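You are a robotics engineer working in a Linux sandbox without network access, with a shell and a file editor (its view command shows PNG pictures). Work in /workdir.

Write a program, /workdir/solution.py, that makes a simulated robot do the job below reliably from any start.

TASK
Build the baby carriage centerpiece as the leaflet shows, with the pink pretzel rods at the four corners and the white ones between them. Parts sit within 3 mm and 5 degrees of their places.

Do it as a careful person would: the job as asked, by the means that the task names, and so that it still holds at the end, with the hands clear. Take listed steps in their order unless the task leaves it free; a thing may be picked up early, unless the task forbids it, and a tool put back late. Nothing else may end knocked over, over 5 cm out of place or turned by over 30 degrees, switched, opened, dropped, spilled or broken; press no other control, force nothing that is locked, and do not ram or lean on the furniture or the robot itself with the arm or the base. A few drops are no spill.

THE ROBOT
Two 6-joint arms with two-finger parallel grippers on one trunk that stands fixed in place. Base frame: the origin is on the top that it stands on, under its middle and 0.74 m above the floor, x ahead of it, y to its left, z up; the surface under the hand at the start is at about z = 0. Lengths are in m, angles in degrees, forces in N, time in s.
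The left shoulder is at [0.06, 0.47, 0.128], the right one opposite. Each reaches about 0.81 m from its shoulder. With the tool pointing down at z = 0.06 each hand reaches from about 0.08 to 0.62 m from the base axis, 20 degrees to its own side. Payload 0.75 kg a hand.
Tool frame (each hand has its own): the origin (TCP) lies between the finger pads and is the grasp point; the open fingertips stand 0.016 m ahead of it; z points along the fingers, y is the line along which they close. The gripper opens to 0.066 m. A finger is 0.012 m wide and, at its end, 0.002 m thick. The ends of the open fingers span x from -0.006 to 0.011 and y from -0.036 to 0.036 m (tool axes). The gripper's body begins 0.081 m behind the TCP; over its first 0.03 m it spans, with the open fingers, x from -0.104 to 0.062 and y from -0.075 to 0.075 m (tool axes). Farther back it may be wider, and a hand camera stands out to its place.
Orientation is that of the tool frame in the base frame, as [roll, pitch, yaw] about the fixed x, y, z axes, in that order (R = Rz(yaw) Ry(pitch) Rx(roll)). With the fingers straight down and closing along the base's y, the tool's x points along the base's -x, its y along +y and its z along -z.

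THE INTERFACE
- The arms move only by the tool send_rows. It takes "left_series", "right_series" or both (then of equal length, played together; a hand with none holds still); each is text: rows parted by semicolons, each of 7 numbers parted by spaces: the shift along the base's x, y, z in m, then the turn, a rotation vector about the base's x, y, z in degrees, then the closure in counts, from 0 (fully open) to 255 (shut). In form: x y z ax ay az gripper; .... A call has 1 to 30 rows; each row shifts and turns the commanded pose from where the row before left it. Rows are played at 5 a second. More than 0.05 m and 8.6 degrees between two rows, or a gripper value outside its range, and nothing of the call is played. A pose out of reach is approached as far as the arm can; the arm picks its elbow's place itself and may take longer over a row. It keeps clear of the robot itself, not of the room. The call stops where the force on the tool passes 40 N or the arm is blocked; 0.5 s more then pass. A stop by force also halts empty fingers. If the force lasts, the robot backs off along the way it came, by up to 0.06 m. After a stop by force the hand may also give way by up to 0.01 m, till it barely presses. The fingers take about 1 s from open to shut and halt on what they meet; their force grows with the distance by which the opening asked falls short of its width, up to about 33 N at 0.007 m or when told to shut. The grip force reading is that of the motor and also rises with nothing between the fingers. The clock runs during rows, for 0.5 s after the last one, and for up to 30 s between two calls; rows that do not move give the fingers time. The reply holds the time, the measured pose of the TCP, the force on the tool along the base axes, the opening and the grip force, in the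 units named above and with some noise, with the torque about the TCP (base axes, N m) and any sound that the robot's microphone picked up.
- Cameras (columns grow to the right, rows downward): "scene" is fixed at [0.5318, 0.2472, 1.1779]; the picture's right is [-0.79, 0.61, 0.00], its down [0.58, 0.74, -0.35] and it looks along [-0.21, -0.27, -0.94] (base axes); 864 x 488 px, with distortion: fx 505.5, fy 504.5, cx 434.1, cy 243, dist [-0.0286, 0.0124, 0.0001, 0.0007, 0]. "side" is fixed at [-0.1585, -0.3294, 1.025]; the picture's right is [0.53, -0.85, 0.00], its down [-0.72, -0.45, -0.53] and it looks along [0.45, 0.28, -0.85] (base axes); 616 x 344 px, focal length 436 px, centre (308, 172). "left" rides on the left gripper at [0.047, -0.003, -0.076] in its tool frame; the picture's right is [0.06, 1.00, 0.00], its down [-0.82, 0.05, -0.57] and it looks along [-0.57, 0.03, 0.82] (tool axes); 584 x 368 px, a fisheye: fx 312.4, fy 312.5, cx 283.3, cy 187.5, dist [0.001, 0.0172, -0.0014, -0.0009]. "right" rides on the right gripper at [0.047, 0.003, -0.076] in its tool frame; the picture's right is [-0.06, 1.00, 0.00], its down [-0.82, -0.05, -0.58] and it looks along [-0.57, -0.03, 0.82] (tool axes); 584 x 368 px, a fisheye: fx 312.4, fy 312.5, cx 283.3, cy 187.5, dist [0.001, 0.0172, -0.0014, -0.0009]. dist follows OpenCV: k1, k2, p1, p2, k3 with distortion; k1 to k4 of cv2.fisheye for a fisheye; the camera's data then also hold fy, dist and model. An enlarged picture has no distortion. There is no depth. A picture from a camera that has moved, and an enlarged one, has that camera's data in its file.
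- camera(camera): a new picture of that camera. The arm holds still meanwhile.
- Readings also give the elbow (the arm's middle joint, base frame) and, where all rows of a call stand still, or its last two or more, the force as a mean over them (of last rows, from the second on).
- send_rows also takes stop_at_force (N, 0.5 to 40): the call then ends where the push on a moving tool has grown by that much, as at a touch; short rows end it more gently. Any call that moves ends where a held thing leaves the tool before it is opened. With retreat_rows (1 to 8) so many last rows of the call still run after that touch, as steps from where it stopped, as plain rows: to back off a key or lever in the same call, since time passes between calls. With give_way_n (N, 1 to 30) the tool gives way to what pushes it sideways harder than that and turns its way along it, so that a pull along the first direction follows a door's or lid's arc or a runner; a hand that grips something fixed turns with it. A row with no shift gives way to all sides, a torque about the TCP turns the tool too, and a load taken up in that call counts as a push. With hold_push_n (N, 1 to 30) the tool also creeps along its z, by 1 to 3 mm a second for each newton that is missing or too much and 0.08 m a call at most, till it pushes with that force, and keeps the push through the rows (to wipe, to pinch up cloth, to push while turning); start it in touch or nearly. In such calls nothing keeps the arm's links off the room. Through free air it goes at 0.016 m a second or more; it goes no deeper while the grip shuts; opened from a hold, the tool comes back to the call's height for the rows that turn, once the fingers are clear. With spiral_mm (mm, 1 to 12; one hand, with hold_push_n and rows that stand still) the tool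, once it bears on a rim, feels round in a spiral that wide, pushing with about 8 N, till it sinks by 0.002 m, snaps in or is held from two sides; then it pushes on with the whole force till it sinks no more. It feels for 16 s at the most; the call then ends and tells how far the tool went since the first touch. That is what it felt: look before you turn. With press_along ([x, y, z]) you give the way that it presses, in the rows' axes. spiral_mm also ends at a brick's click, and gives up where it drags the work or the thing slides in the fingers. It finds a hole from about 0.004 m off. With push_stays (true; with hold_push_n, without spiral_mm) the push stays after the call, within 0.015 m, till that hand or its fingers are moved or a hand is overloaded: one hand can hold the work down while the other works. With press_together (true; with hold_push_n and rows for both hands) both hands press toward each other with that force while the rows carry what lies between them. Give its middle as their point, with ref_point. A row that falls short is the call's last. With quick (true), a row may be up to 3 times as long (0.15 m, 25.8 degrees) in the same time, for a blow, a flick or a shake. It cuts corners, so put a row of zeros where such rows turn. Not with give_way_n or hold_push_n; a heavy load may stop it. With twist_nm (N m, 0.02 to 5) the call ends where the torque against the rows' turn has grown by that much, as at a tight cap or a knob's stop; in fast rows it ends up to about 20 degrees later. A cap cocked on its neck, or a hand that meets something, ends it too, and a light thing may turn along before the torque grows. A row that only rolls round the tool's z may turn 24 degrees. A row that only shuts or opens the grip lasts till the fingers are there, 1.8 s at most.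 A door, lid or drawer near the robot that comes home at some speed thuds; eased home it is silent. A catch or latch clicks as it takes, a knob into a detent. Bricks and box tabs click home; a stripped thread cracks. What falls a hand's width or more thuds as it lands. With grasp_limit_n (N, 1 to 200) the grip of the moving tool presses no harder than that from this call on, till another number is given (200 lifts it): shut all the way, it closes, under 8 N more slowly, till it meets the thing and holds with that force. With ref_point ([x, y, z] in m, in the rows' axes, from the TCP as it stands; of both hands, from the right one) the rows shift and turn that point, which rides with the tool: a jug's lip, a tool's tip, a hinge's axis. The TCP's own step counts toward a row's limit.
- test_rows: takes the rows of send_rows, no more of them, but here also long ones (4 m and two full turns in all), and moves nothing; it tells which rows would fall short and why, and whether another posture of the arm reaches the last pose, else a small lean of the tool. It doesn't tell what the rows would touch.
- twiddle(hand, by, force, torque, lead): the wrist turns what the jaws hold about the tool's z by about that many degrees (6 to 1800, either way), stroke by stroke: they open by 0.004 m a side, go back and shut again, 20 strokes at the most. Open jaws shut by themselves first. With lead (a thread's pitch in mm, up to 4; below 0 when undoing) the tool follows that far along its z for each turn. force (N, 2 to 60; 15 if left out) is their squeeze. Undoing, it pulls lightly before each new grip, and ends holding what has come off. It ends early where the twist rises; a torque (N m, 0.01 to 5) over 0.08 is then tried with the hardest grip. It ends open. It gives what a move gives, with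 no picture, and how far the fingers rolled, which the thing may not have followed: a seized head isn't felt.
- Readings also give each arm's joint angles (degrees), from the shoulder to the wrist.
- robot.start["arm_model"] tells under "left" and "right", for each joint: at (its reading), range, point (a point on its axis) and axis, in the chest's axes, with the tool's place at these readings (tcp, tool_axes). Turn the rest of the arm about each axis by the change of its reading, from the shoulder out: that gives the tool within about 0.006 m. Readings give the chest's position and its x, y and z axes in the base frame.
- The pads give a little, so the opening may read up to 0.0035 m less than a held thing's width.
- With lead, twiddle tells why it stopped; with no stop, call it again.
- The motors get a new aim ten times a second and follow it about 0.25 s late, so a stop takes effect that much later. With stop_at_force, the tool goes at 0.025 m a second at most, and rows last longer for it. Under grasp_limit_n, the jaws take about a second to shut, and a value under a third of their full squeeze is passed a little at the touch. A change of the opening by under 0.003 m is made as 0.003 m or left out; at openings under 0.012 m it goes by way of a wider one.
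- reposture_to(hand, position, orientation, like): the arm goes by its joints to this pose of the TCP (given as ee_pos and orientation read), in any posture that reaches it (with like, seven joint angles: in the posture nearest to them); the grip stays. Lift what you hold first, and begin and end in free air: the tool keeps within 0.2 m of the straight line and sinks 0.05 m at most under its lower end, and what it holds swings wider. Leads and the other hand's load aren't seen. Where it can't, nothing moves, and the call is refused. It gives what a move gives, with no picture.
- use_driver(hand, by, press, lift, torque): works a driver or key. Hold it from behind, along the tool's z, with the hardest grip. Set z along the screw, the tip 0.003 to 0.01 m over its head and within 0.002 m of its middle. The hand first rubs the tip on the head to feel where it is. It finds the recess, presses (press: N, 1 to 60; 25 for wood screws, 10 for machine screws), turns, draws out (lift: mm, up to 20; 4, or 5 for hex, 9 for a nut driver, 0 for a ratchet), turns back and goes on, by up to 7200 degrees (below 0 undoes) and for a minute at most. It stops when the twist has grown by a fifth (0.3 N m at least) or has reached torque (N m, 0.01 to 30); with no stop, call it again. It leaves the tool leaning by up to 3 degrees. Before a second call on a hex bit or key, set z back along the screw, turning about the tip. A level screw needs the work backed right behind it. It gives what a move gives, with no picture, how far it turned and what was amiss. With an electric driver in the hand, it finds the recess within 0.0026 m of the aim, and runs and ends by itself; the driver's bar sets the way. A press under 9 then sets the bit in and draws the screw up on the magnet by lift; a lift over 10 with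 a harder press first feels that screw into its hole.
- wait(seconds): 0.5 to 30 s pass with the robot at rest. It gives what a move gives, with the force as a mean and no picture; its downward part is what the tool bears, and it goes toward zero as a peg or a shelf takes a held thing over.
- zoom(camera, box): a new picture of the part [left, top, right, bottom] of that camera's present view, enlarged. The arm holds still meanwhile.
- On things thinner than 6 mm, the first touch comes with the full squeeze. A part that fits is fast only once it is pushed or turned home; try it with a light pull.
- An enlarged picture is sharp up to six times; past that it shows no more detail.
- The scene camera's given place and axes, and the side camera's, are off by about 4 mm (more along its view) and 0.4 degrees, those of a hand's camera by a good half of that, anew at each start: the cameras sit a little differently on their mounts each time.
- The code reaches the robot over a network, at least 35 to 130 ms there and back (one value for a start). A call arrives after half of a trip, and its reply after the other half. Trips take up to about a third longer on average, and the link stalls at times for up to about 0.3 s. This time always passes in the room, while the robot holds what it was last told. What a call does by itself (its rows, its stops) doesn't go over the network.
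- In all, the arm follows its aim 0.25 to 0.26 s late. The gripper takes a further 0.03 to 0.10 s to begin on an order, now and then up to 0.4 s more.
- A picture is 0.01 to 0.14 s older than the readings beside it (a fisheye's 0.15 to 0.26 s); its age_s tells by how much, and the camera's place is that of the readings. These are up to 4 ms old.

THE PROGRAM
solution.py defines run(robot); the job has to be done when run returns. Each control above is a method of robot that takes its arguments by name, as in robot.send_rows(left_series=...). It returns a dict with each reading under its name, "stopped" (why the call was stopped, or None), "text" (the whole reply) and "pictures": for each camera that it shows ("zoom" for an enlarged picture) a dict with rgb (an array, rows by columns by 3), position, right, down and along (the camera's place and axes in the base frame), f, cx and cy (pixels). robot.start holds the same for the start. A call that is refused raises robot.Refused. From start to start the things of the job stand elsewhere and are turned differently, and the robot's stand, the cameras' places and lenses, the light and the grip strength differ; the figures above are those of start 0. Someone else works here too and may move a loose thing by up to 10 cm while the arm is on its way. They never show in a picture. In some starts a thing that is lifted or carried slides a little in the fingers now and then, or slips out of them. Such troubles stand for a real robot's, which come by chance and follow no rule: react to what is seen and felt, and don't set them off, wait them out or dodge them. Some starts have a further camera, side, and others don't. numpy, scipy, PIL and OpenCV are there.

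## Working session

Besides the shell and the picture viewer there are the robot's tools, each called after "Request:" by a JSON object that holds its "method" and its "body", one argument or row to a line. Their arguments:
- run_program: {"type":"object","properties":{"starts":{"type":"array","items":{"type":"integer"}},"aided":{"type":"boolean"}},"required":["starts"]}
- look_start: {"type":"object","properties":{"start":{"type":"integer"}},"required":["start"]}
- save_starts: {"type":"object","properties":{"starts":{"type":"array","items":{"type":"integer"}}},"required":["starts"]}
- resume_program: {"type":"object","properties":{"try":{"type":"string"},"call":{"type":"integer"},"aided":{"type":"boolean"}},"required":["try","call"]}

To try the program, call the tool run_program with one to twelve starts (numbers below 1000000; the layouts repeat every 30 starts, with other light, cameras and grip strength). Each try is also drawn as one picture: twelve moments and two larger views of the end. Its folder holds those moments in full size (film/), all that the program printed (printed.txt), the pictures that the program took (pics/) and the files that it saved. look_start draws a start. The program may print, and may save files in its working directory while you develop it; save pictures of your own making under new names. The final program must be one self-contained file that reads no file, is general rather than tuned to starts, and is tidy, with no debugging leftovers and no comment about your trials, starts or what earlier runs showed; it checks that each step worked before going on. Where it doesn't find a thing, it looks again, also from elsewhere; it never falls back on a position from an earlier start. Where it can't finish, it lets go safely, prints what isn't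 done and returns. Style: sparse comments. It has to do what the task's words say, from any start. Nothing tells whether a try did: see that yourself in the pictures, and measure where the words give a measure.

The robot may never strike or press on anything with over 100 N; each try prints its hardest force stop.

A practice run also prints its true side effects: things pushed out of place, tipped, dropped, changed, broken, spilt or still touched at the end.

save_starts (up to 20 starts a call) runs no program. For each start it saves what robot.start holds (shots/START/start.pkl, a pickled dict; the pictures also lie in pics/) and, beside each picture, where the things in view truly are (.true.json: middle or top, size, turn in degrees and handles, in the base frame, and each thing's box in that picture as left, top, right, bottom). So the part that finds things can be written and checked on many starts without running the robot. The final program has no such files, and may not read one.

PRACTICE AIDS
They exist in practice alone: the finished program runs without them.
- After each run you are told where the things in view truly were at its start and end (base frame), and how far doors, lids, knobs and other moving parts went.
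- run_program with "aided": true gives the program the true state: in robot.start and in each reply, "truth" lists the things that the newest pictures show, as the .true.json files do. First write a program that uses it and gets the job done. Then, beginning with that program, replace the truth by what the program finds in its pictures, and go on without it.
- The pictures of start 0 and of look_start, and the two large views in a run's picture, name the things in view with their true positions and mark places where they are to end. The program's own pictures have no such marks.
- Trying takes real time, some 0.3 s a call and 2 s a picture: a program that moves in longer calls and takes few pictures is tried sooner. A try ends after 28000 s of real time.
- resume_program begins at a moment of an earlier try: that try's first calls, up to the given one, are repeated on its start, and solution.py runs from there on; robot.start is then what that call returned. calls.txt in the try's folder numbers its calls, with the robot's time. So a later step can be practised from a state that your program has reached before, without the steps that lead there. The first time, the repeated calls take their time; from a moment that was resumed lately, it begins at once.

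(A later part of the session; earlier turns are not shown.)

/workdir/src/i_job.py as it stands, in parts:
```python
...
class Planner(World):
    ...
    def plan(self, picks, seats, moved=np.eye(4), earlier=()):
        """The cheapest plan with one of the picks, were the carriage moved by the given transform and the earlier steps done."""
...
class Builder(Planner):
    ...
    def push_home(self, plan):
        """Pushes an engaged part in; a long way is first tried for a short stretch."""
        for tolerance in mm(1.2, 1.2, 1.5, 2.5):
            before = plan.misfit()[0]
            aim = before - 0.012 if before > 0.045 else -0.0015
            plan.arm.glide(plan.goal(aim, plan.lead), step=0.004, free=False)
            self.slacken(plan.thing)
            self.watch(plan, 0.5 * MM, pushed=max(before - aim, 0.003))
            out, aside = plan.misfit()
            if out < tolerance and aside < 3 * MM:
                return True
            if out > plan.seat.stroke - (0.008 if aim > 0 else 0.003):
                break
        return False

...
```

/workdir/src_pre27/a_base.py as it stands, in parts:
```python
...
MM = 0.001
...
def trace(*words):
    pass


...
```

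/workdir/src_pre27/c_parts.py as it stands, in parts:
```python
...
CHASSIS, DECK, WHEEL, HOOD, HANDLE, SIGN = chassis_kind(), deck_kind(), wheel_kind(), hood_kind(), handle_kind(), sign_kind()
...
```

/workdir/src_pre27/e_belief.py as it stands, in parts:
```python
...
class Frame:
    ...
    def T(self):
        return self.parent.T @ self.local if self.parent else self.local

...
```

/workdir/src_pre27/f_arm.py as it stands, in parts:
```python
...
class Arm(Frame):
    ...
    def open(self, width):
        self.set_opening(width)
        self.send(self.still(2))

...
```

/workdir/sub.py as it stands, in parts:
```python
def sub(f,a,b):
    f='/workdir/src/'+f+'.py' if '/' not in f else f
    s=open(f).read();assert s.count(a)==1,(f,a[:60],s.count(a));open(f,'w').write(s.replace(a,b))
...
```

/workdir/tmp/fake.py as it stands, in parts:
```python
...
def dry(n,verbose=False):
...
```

```bash
cd /workdir && cat > tmp/t80.py <<'EOF'
import fake
from fake import *
pen=float(sys.argv[1])
for g in WHEEL.grasps+WHEEL.spare: g.cost+=pen*(g.T[1,0]*g.T[1,2]<0)
put=Builder.put
W=[]
def put2(s,plan,engaged=False):
    if plan.thing.kind is WHEEL: W.append('W' if plan.grasp.T[1,0]*plan.grasp.T[1,2]<0 else 'n')
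    return put(s,plan,engaged)
Builder.put=put2
for n in map(int,sys.argv[2:]):
    W.clear();dry(n);print('   ',pen,''.join(W),flush=True)
EOF
ls shots | tr '\n' ' '; (./py tmp/t80.py 0 0 2 5 8 > tmp/o0.txt 2>&1 &) ; timeout 560 ./py tmp/t80.py 1.0 0 2 5 8 > tmp/o1.txt 2>&1; sleep 5; cat tmp/o0.txt tmp/o1.txt
```

```text
0 1 10 11 12 13 14 15 16 17 18 19 2 3 4 5 6 7 8 9 0 60s <l chas 0.24,-0.00,-135> ll0.0 ll0.3 el0.0 el0.1 dr0.7 <l deck 0.28,-0.00,-99> wl0.7 wl1.0 <r deck 0.26,-0.03,45> wl1.0 wl1.5 <r deck 0.22,-0.03,9> hr1.1 hr1.1 wr0.1 wr0.1 wr0.1 wr0.3 pr0.1 pr0.1 pr0.2 pr1.0 sr0.8 parked
    0.0 nWWn
2 89s ll0.0 ll0.8 el0.0 el0.4 dr0.5 wl0.8 wl1.5 <r deck 0.26,-0.03,45> wl1.0 wl1.6 hr0.2 <r deck 0.22,-0.03,-153> hr1.8 wr0.1 wr0.1 wr0.7 wr0.7 pr0.1 pr0.5 pr0.9 pr2.1 sr0.3 parked
    0.0 WWWn
5 71s <l chas 0.22,0.01,45> ll0.0 ll0.1 el0.0 el0.1 dr0.1 <l deck 0.29,0.03,63> wl0.7 wl2.2 <l deck 0.22,0.01,-153> wl2.6 wl3.2 <r deck 0.19,-0.01,-153> hr0.1 hr3.4 wr0.1 wr0.1 wr0.3 wr0.4 pr0.1 pr0.2 pr0.4 pr1.4 sr0.3 parked
    0.0 nWnn
8 57s <l chas 0.24,-0.00,45> ll0.0 ll0.3 el0.0 el0.1 dr0.1 <l deck 0.28,-0.00,63> wl0.6 wl1.0 <r deck 0.26,-0.03,-135> wl1.1 wl1.6 hr0.2 hr3.9 wr0.1 wr0.1 wr0.1 wr0.7 pr0.1 pr0.3 pr1.1 pr2.0 sr0.3 parked
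    0.0 nWWn
0 63s <l chas 0.24,-0.00,-135> ll0.0 ll0.3 el0.0 el0.1 dr0.7 <l deck 0.30,-0.03,-117> wl0.6 wl1.8 <r deck 0.26,-0.03,45> wl1.5 wl2.0 <r deck 0.22,-0.03,9> hr1.1 hr1.1 wr0.1 wr0.1 wr0.1 wr0.3 pr0.1 pr0.1 pr0.2 pr1.0 sr0.8 parked
    1.0 nWnW
2 96s ll0.0 ll0.8 el0.0 el0.4 dr0.5 <l deck 0.32,-0.00,-117> wl0.6 wl1.8 <r deck 0.26,-0.03,45> wl1.6 wl2.0 hr0.2 <r deck 0.22,-0.03,-153> hr1.8 wr0.1 wr0.1 wr0.7 wr0.7 pr0.1 pr0.5 pr0.9 pr2.1 sr0.3 parked
    1.0 nWnW
5 71s <l chas 0.22,0.01,45> ll0.0 ll0.1 el0.0 el0.1 dr0.1 <l deck 0.27,0.06,63> wl0.7 wl2.8 <l deck 0.22,0.01,-153> wl2.6 wl3.2 <r deck 0.19,-0.01,-153> hr0.1 hr3.4 wr0.1 wr0.1 wr0.3 wr0.4 pr0.1 pr0.2 pr0.4 pr1.4 sr0.3 parked
    1.0 nnnn
8 59s <l chas 0.24,-0.00,45> ll0.0 ll0.3 el0.0 el0.1 dr0.1 <l deck 0.32,-0.00,63> wl0.6 wl1.9 <r deck 0.26,-0.03,-135> wl1.6 wl2.1 hr0.2 hr3.9 wr0.1 wr0.1 wr0.1 wr0.7 pr0.1 pr0.3 pr1.1 pr2.0 sr0.3 parked
    1.0 nWnW
```

```bash
cd /workdir && awk '$1>=365 && $1<=505' runs/026_start120/trace.txt | cut -c1-170 | grep -v vantage | head -60
```

```text
365 563s inspect wheel True [-0.14 -0.91  0.94 -0.94 -0.13 -0.01] 1.31 0.94 doubt 0.41
365 563s plan wheel left 0.98 [-56.  56.  30.] tilt 35.0
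370 578s close in wheel 0.84 [  0.06  -0.68 -44.12   0.54   1.18  -0.27]
372 580s close in wheel 0.82 [  0.63  -1.72 -23.23   0.29   0.19  -0.38]
376 586s gripped wheel 54.0 [ 0.14  0.51 -0.18 -0.04 -0.07 -0.19]
377 589s lifted 54.0
383 614s watch [0.69] [0.85] [36.92  2.9 ] 0.51 [1.13 0.06 2.36]
386 616s rethink wheel 1 0.38 0.54 [ 0.43 -1.27 -0.72 -0.25 -0.16  0.08]
387 616s watch [0.56 0.93 0.82] [0.81 0.   0.83] [32.66  1.14] 0.2 [ 0.71 -0.07 -0.23]
390 621s rethink chassis 1 0.55 0.57 [ 0.93  1.09 -0.07 -0.11  0.4   3.23]
390 621s watch [0.54] [0.82] [26.18  2.23] 0.2 [-0.08  0.11  0.01]
392 625s watch [0.61] [0.81] [16.23  1.58] 0.32 [ 0.05 -0.14 -3.51]
392 625s peck 0 [0. 0. 0.] -5.77
394 628s watch [0.56] [0.84] [3.94 0.96] 0.29 [ 0.55  0.13 -0.88]
396 631s watch [0.58] [0.84] [3.78 0.86] 0.31 [ 0.22  0.06 -1.07]
398 634s rethink chassis 1 0.54 0.56 [ 0.06 -0.07  0.06 -0.1  -0.01  0.06]
398 634s watch [0.55] [0.83] [3.97 0.81] 0.29 [ 0.12  0.03 -1.44]
400 637s watch [0.56] [0.83] [3.63 0.6 ] 0.3 [ 0.2  -0.14 -0.91]
406 666s watch [0.62] [0.83] [38.43  2.49] 0.51 [-0.02  0.18 -1.06]
409 668s rethink wheel 1 0.33 0.64 [-0.02 -1.72 -0.32 -1.14  0.07 -0.62]
409 668s JUMPED
410 668s watch [0.62 0.92 0.82] [0.81 1.   0.87] [27.9   1.43] 0.27 [-0.86  0.15  0.86]
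413 673s watch [0.58] [0.8] [26.46  1.  ] 0.17 [ 1.53 -0.05  0.41]
415 676s watch [0.59] [0.82] [17.26  1.23] 0.34 [-0.43  0.23 -1.87]
415 676s peck 1 [-1.07  0.   -1.17] -4.74
417 679s watch [0.58] [0.83] [3.33 0.83] 0.3 [ 0.16  0.05 -0.87]
419 681s rethink chassis 1 0.55 0.55 [-0.02 -0.08  0.1  -0.1   0.09  0.08]
419 681s watch [0.55] [0.85] [3.44 0.68] 0.3 [-0.15 -0.13 -1.5 ]
421 685s watch [0.57] [0.84] [3.41 0.63] 0.3 [ 0.22  0.03 -1.08]
423 687s rethink chassis 1 0.55 0.55 [ 0.11 -0.18  0.19 -0.09  0.01  0.16]
423 687s watch [0.55] [0.85] [3.08 0.54] 0.31 [-0.01 -0.15 -0.83]
427 704s watch [0.6] [0.8] [38.63  0.63] 0.48 [-0.05 -0.05 -1.14]
430 707s rethink wheel 1 0.42 0.62 [-0.11 -2.18 -0.5  -0.76  0.02 -0.58]
430 707s JUMPED
431 707s watch [0.59 0.91 0.76] [0.8  1.   0.83] [27.11  0.71] 0.26 [-0.52  0.39  0.45]
433 710s watch [0.58] [0.82] [26.26  2.3 ] 0.17 [ 1.43 -0.16  0.16]
435 714s watch [0.6] [0.81] [22.96  0.57] 0.38 [-0.96  0.19 -2.61]
435 714s peck 2 [-2.17  0.   -1.36] 0.96
438 718s watch [0.61] [0.8] [25.12  1.41] 0.3 [-0.25 -0.19 -0.12]
440 721s watch [0.58] [0.8] [24.65  3.02] 0.44 [-0.01  0.43 -2.48]
440 721s peck 3 [-2.41  0.   -2.21] 2.65
442 723s watch [0.58] [0.81] [26.06  0.84] 0.32 [ 0.03  0.18 -0.18]
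444 726s watch [0.58] [0.82] [23.58  0.88] 0.39 [ 0.73  0.39 -2.93]
444 726s peck 4 [-0.91  0.   -2.37] 1.58
447 730s watch [0.59] [0.81] [25.61  1.55] 0.31 [-0.04  0.1  -0.03]
449 733s watch [0.58] [0.81] [24.92  0.8 ] 0.41 [ 0.23  0.32 -3.03]
449 733s peck 5 [-1.06  0.   -3.14] 2.92
453 742s watch [0.72 0.6 ] [0.64 0.79] [35.22  2.41] 0.24 [-0.17  0.45 -1.99]
457 747s watch [0.73 0.58] [0.79 0.78] [30.12  0.64] 0.18 [-0.38  0.1  -0.02]
461 751s watch [0.76 0.56] [0.79 0.78] [25.6   1.67] 0.16 [-0.14 -0.05 -0.09]
464 754s watch [0.76 0.54] [0.82 0.79] [20.72  1.63] 0.16 [-2.28  0.3  -1.11]
464 754s peck 6 [-0.96  0.   -3.77] -1.28
468 758s watch [0.76 0.58] [0.74 0.79] [24.74  1.5 ] 0.15 [-0.13  0.18  0.15]
471 762s watch [0.75 0.55] [0.72 0.79] [22.06  3.05] 0.15 [ 0.26  0.44 -1.29]
471 762s peck 7 [-0.09  0.   -3.73] 0.06
475 766s watch [0.74 0.55] [0.73 0.79] [25.75  2.57] 0.15 [-0.01 -0.16 -0.1 ]
478 769s watch [0.78 0.54] [0.75 0.79] [21.17  1.8 ] 0.15 [-0.11  0.33 -1.12]
478 769s peck 8 [ 1.3  0.  -4. ] -0.83
481 772s watch [0.74 0.55] [0.73 0.79] [25.26  1.76] 0.14 [-0.19  0.07 -0.23]
484 775s watch [0.77 0.54] [0.71 0.79] [21.31  1.81] 0.15 [-0.02  0.32 -0.89]
```

```bash
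cd /workdir && rm -f tmp/a.png; cat rv.py | head -40; ls runs/026_start120/pics | awk -F_ '$1>=390 && $1<=404' | grep png | tr '\n' ' '
```

```text
"""./py rv.py RUN n1 n2 ... [s=scale c=cols]: overlays of the fits made on those pictures"""
from dev import *
KINDS={k.name:k for k in globals().values() if isinstance(k,Kind)}
def load(run): return pickle.load(open(f'runs/{run}/log.pkl','rb'))
def picn(run,L,n):
    fs=sorted((f for f in glob.glob(f'runs/{run}/pics/*.png') if not os.path.basename(f).startswith('000')),key=lambda f:int(os.path.basename(f).split('_')[0]))
    ns=[e[1] for e in L if e[0]=='call' and e[2] in('camera','zoom')]
    return lv(fs[len(fs)-len(ns)+ns.index(n)])
def overlay(run,L,n,size=584,raw=False):
    n=max(e[1] for e in L if e[0]=='call' and e[2] in('camera','zoom') and e[1]<=n)
    v=picn(run,L,n);fs=[e[2] for e in L if e[0] in('fit','locate') and e[1]==n];sc=size/v.size[0]
    im=cv2.resize(v.rgb[:,:,::-1].copy(),None,fx=sc,fy=sc,interpolation=cv2.INTER_AREA if sc<1 else cv2.INTER_CUBIC);txt=f'{n}'
    for k,f in enumerate(fs):
        v.T=f['camT'];col=[(255,0,0),(0,200,0),(0,0,255),(255,0,255),(0,255,255)][k%5]
        txt+=f" {f['kind'][:7]} {f['support']:.2f}/{f['count']}"
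        if raw: continue
        oth=[(KINDS[nm].shape,T.astype(float)) for j,(nm,T) in enumerate(f['things']) if j!=f['idx']]+[(hand_mask(a[2]),fk(s,a[0]+a[1])) for s,a in f['arms'].items()]
        for p in Edges(KINDS[f['kind']].shape,f['T'],v,oth,step=5/sc).uv: cv2.circle(im,tuple(int(x) for x in((p+.5)*sc-.5)*16),14,col,-1,cv2.LINE_AA,4)
    cv2.putText(im,txt,(3,14),0,.45,(0,0,0),3);cv2.putText(im,txt,(3,14),0,.45,(0,255,255),1)
    return im
def tile(ims,cols,path='tmp/a.png'):
    h=max(i.shape[0] for i in ims);w=max(i.shape[1] for i in ims);rows=[]
    for r in range(0,len(ims),cols):
        h=max(i.shape[0] for i in ims[r:r+cols]);row=np.zeros((h,w*min(cols,len(ims)),3),np.uint8)
        for k,i in enumerate(ims[r:r+cols]): row[:i.shape[0],k*w:k*w+i.shape[1]]=i
        rows.append(row)
    cv2.imwrite(path,np.vstack(rows))
if __name__=='__main__':
    if os.path.exists('tmp/a.png'): os.remove('tmp/a.png')
    o=dict(a.split('=') for a in sys.argv[1:] if '=' in a);ims=[]
    for a in sys.argv[1:]:
        if 'start' in a: run=a;L=load(run)
        elif '=' not in a: ims.append(overlay(run,L,int(a),int(o.get('s',500)),'raw' in o))
    tile(ims,int(o.get('c',3)))
392_zoom.png 393_zoom.png 395_zoom.png 396_zoom.png 399_zoom.png 400_zoom.png 402_zoom.png 403_zoom.png 
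```

```bash
cd /workdir && ./py rv.py 026_start120 396 502 s=760 c=2 raw=1
```

```text
(no output)
```

View /workdir/tmp/a.png

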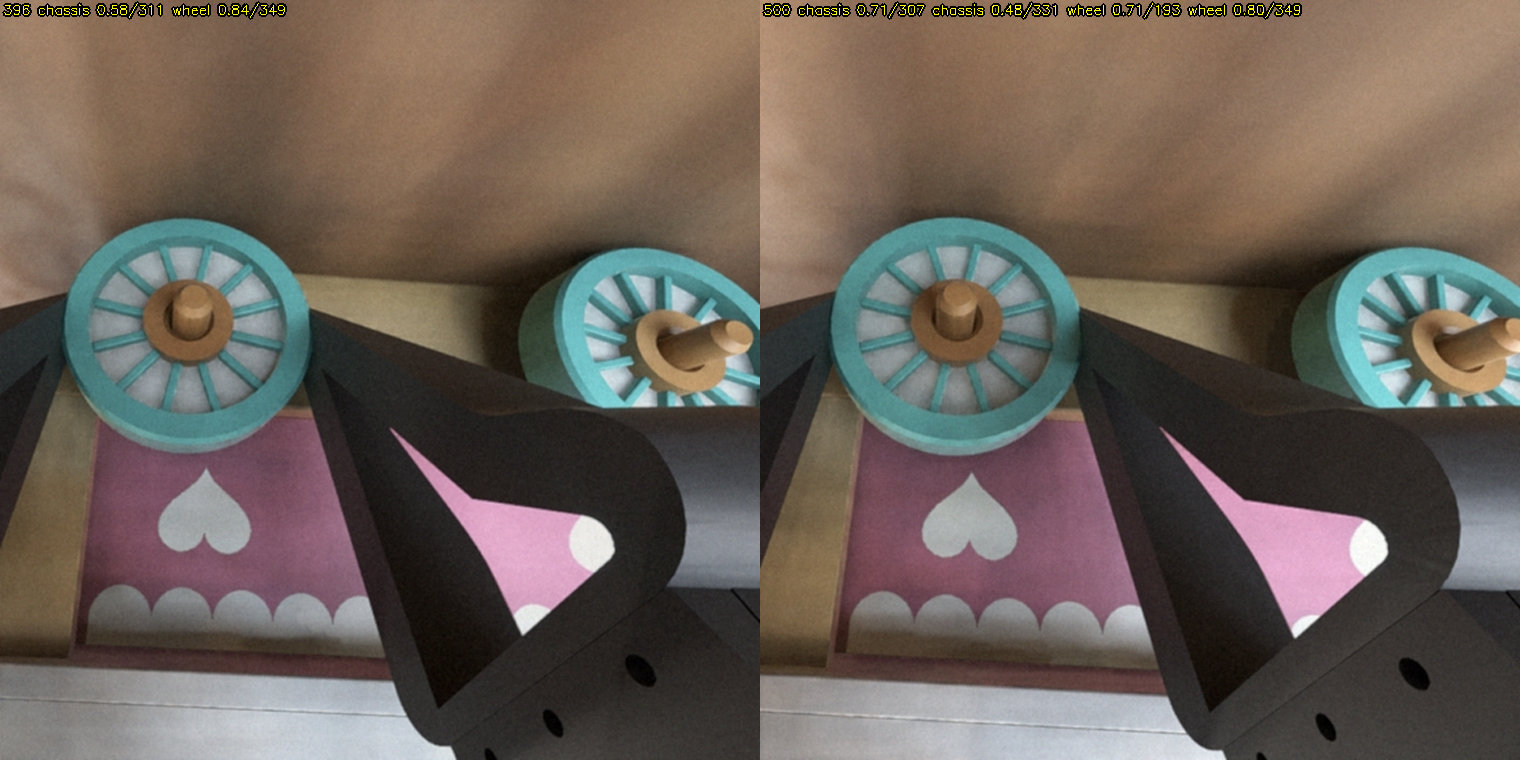

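```bash
cd /workdir && ls runs/026_start120 | head -20; cat runs/026_start120/printed.txt | tail -5; grep -h "inspect wheel" runs/026_*/trace.txt | awk '{gsub(/[\[\]]/," "); print}' | python3 -c "
import sys,numpy as np
r=np.array([[float(x) for x in l.split()[5:13]] for l in sys.stdin])
print(len(r)); print(np.histogram(np.abs(r[:,1]),[0,.5,1,1.5,2,2.5,3,4,6,30])[0]); print(np.histogram(r[:,6],[0,.5,1,1.5,2,2.25,3,4,6,30])[0])"
python3 - <<'EOF'
import re,glob
import numpy as np
# pushes that ended 2-5 mm out: how many views did the estimate have?
for nv in (1,2,3):
    o=[]
    for f in glob.glob('/workdir/runs/02[46]_*/trace.txt'):
        kind=None;state=0
        for l in open(f):
            m=re.match(r'(\d+) \d+s (plan|touch up) ([a-z ]+?) (left|right|[-\d])',l)
            if m: kind=m[3];state=0
            elif kind=='wheel' and ' peck ' in l: state=int(float(l.split()[-1])<-3)
            elif kind=='wheel' and ' watch ' in l and state:
                g=re.findall(r'\[([^\]]*)\]',l);state=0
                if min(len(g[0].split()),3)==nv: o.append(float(g[2].split()[0]))
    print(nv,len(o),np.histogram(o,[-9,0.5,1.2,2,2.7,4.5,30])[0])
EOF
```

```text
calls.txt
film
film.png
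log.pkl
pics
printed.txt
solution.py
trace.txt
The carriage is built.
real 3456s cpu 289s calls 1183
218
[64 60 32 16 10 11 17  4  4]
[29 56 42 34  6 20 18  9  4]
1 23 [1 4 4 5 9 0]
2 92 [55 22  7  2  4  2]
3 1 [1 0 0 0 0 0]
```

```bash
cd /workdir && cat > tmp/e1.py <<'EOF'
from sub import *
sub('i_job','''            if out < tolerance and aside < 3 * MM:
                return True
''','''            # A camera that looks along the axle cannot tell a wheel's last few millimetres; that is left to the inspection.
            stalled = plan.thing.kind is WHEEL and before - 1 * MM < out < 5 * MM
            if (out < tolerance or stalled) and aside < 3 * MM:
                return True
''')
EOF
./py tmp/e1.py; ./build.sh tmp/x_job.py; cat src/g_plan.py; cat src/a_base.py | head -60
```

```text
2588 solution.py


# ---------------------------------------------------------------- planning

# The leaning mast, the things at the table's far side and the arms' bases, with the berth that the robot gives itself.
FURNITURE = mm(((-57, 57), (-57, 57), (0, 75)), ((740, 1200), (-600, 600), (0, 150)),
               *[((-0.28 * z - 55, -0.28 * z + 22), (-26, 26), (z, z + 120)) for z in range(0, 720, 120)],
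               *[((-50, x), (b * 470 - y, b * 470 + y), (0, z)) for b in SIDES
                 for x, y, z in ((170, 110, 25), (168, 50, 90), (145, 82, 90), (120, 62, 170))])


def posture_cost(q):
    if q is None or (q < Q_LOW + 4 * DEG).any() or (q > Q_HIGH - 4 * DEG).any() or q[2] < 40 * DEG or q[4] < 15 * DEG:
        return np.inf
    d = q / DEG
    over = np.array([(56 - d[2]) / 10, (d[2] - 150) / 15, (30 - d[4]) / 12, (d[4] - 112) / 8, (abs(d[3]) - 70) / 60,
                     (abs(d[5]) - 150) / 20, (-45 - d[1]) / 30])
    return (np.maximum(over, 0) ** 2).sum()


def arm_balls(side, q, hand):
    """Balls over the whole arm; hand holds those that ride with the tool."""
    frames = chain(side, q)
    elbow, wrist = frames[2][:3, 3], frames[4][:3, 3]
    links = [np.r_[elbow + s * (wrist - elbow), 0.045] for s in (0, 0.2, 0.4, 0.6, 0.8)]
    links += [np.r_[apply(frames[1], (0, y, UPPER)), 0.026] for y in (-0.02, 0.02)]
    return np.r_[np.c_[apply(frames[-1], hand[:, :3]), hand[:, 3]], links]


def carried(kind, in_hand):
    return np.c_[apply(in_hand, kind.points), np.zeros(len(kind.points))]


class Room:
    """Obstacles: the table, boxes for furniture and things, balls for another arm."""

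    def __init__(self, things, balls=None):
        parts = [(FURNITURE, np.eye(4))] + [(kind.boxes, T) for kind, T in things]
        self.R = np.concatenate([[T[:3, :3]] * len(boxes) for boxes, T in parts])
        self.centre = np.concatenate([apply(T, boxes.mean(2)) for boxes, T in parts])
        self.half = np.concatenate([np.ptp(boxes, axis=2) / 2 for boxes, _ in parts])
        self.extent = np.einsum('nij,nj->ni', np.abs(self.R), self.half)
        self.balls = balls

    def clearance(self, balls, enough=0.04, table=True):
        P, r = balls[:, :3], balls[:, 3]
        low, high = (P - r[:, None]).min(0) - enough, (P + r[:, None]).max(0) + enough
        least = min(enough, (P[:, 2] - r).min()) if table else enough
        near = ((self.centre + self.extent > low) & (self.centre - self.extent < high)).all(1)
        if near.any():
            d = np.abs((P - self.centre[near, None]) @ self.R[near]) - self.half[near, None]
            least = min(least, (np.sqrt((np.maximum(d, 0) ** 2).sum(2)) + np.minimum(d.max(2), 0) - r).min())
        if self.balls is not None:
            least = min(least, (cdist(P, self.balls[:, :3]) - r[:, None] - self.balls[:, 3]).min())
        return least


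def span(steps):
    return np.linalg.norm(steps * (1, 1, 1, 0.4, 0.4, 0.2), axis=1)


def joint_line(side, a, b, step=0.02):
    """Postures from a (left out) to b, about one step of the hand apart."""
    sweep = np.abs(b - a) @ (0.45, 0.45, 0.35, 0.2, 0.2, 0.15)
    return [a + s * (b - a) for s in np.linspace(0, 1, int(sweep / step) + 2)[1:]]


def tool_line(side, q, goal, step=0.01):
    """Postures along the straight line to a tool pose, or None if it leaves the arm's reach."""
    start, path = fk(side, q), [q]
    distance, angle = gap(start, goal)
    for s in np.linspace(0, 1, int(max(distance, angle * 0.15) / step) + 2)[1:]:
        q = ik(side, blend(start, goal, s), path[-1])
        if q is None or (q < Q_LOW).any() or (q > Q_HIGH).any() or q[2] < 28 * DEG:
            return None
        path.append(q)
    return path[1:]


class Router:
    """Finds a free path in joint space; near its ends it may be as tight as they are."""

    def __init__(self, side, hand, room):
        self.side, self.hand, self.room, self.chance = side, hand, room, np.random.default_rng(0)

    def free(self, q):
        return self.room.clearance(arm_balls(self.side, q, self.hand))

    def fits(self, q, ends, margin):
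        return self.free(q) > min([margin] + [least + 0.08 * np.abs(q - end).max() for end, least in ends])

    def passable(self, corners, ends, margin):
        line = [q for a, b in zip(corners, corners[1:]) for q in joint_line(self.side, a, b, 0.012)]
        return all(self.fits(line[i], ends, margin) for i in sorted(range(len(line)), key=lambda i: (i % 8 != 3, i % 2)))

    def ladders(self, end, ways):
        """Straight ways out from a posture, each with its cost and the room at its top."""
        found = []
        for way in ways:
            rungs, least = [end], self.free(end)
            need = min(least - 0.002, 0.02)
            while least >= need and len(rungs) < 8:
                if len(rungs) > 1 or not found:
                    found.append((0.08 * len(rungs) + 40 * max(0.022 - least, 0) + 0.2 * (1 - way[2]), rungs, least - 0.002))
                q = ik(self.side, pose(0.025 * way) @ fk(self.side, rungs[-1]), rungs[-1])
                if posture_cost(q) == np.inf or self.free((q + rungs[-1]) / 2) < need:
                    break
                rungs, least = rungs + [q], self.free(q)
        return cheapest(found, 14)

    def arches(self, pairs):
        """Ways from one ladder's top to another's that bend up and back."""
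        draw = self.chance.uniform
        for k in range(1200):
            _, up, _, down = pairs[int(draw() ** 2 * len(pairs))]
            a, b = up[1][-1], down[1][-1]
            back, fold, pitch, swing = draw((0, -35, -25, -25), (50, 30, 25, 25)) * DEG * draw(0.15, 1)
            lift = np.array([swing * (k % 3 == 0), -back, fold, 0, back - fold + pitch * (k % 4 == 0), 0])
            shares = [(draw(),), (0, 1), np.sort(draw(size=2)), (0, 0.5, 1)][k % 7 % 4]
            vias = [a + np.clip(s + self.chance.normal(size=6) * 0.35 * (k % 5 > 1), 0, 1) * (b - a) + lift * draw(0, 1.5) for s in shares]
            for q in vias:
                q[4] = np.clip(q[4], 20 * DEG, 117 * DEG)
            if all(posture_cost(q) < np.inf for q in vias):
                yield span(np.diff([a, *vias, b], axis=0)).sum() + up[0] + down[0], up, vias, down

    def over_the_top(self, start, goal, ways, margin):
        ups, downs = self.ladders(start, ways), self.ladders(goal, ways)
        pairs = cheapest([(up[0] + down[0], up, [], down) for up in ups for down in downs], None)
        for paths in (pairs, self.arches(pairs)):
            for _, (_, up, above), vias, (_, down, beyond) in cheapest(paths, None):
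                if (all(self.free(q) > margin for q in vias)
                        and self.passable([up[-1], *vias, down[-1]], [(up[-1], above), (down[-1], beyond)], margin)):
                    return up + vias + down[::-1]

    def threaded(self, start, goal, margin):
        """Grows a tree of ways from each end until they meet."""
        ends, trees = [(q, self.free(q) - 0.002) for q in (start, goal)], ([[start]], [[goal]])
        for k in range(2500):
            own, other = trees[k % 2], trees[1 - k % 2]
            way = own[int(len(own) * self.chance.uniform() ** (0.3, 1, 3)[k % 3])]
            step = self.chance.normal((0, 0, 0.3, 0, 0, 0), (1, 1, 1, 4, 4, 4)) * self.chance.uniform(0.008, 0.04)
            q = ik(self.side, pose(step[:3]) @ fk(self.side, way[-1]) @ pose(R=rot(step[3:])), way[-1])
            if posture_cost(q) == np.inf or not self.passable([way[-1], q], ends, margin):
                continue
            own.append(way + [q])
            near = other[np.argmin(span(np.array([w[-1] for w in other]) - q))]
            line = joint_line(self.side, q, near[-1], 0.012)
            gone = next((i for i, p in enumerate(line) if not self.fits(p, ends, margin)), None)
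            if gone is None:
                corners, short = (own[-1] + near[::-1])[::1 - 2 * (k % 2)], [start]
                while len(corners) > 1:
                    last = next((i for i in range(len(corners) - 1, 1, -1) if self.passable([corners[0], corners[i]], ends, margin)), 1)
                    corners = corners[last:]
                    short.append(corners[0])
                return short
            if gone > 3:
                own.append(own[-1] + [line[gone - 2]])

    def route(self, start, goal):
        """The corners of a path, or None."""
        slants = [unit((np.cos(a), np.sin(a), rise)) for a in np.arange(0, 360, 30) * DEG for rise in (0.2, 1.2)]
        return (self.over_the_top(start, goal, [EZ], 0.022) or self.over_the_top(start, goal, [EZ, *slants], 0.022)
                or self.threaded(start, goal, 0.018) or self.over_the_top(start, goal, [EZ], 0.012)
                or self.threaded(start, goal, 0.012) or self.threaded(start, goal, 0.007))


def viewpoints(side, mount, focus, distances, heights=(20, 35, 50, 65, 80)):
    """Postures, with their costs, from which the hand camera has the focus in the free part of its picture."""
    sight = unit((-0.3, 0, 1))
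    base = tool_pose(mount[:3, 3], sight, EY)
    for distance in distances:
        for height in np.array(heights) * DEG:
            for bearing in np.arange(0, 360, 15) * DEG:
                out = np.r_[np.cos(height) * np.array([np.cos(bearing), np.sin(bearing)]), np.sin(height)]
                eye = tool_pose(focus + distance * out, -out, np.cross(EZ, out))
                for roll in np.array([0, 180, 60, -60, 120, -120]) * DEG:
                    q = ik(side, eye @ turn(EZ, roll) @ inv(base))
                    if posture_cost(q) < 3:
                        yield posture_cost(q), q, eye[:3, 3]
"""Builds the baby carriage centerpiece: model-based vision steers two soft arms through the leaflet's ten steps."""
from contextlib import suppress
from functools import cached_property

import cv2
import numpy as np
from scipy import ndimage
from scipy.linalg import block_diag
from scipy.spatial import ConvexHull
from scipy.spatial.distance import cdist
from scipy.spatial.transform import Rotation

MM = 0.001
DEG = np.pi / 180
EX, EY, EZ = np.eye(3)


class Failed(Exception):
    pass


def trace(*words):
    pass


def cheapest(options, count=1):
    return sorted((o for o in options if o[0] < np.inf), key=lambda o: o[0])[:count]


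# ---------------------------------------------------------------- poses

def unit(v):
    v = np.asarray(v, float)
    return v / np.maximum(np.linalg.norm(v, axis=-1, keepdims=True), 1e-12)


def rot(v):
    return cv2.Rodrigues(np.asarray(v, float))[0]


def rotvec(R):
    return Rotation.from_matrix(R[:3, :3]).as_rotvec()


def pose(p=(0, 0, 0), R=None):
    T = np.eye(4)
    T[:3, 3] = p
    if R is not None:
        T[:3, :3] = R
    return T


def shift(x=0.0, y=0.0, z=0.0):
    return pose((x, y, z))


def turn(axis, angle):
    return pose(R=rot(np.asarray(axis, float) * angle))
```

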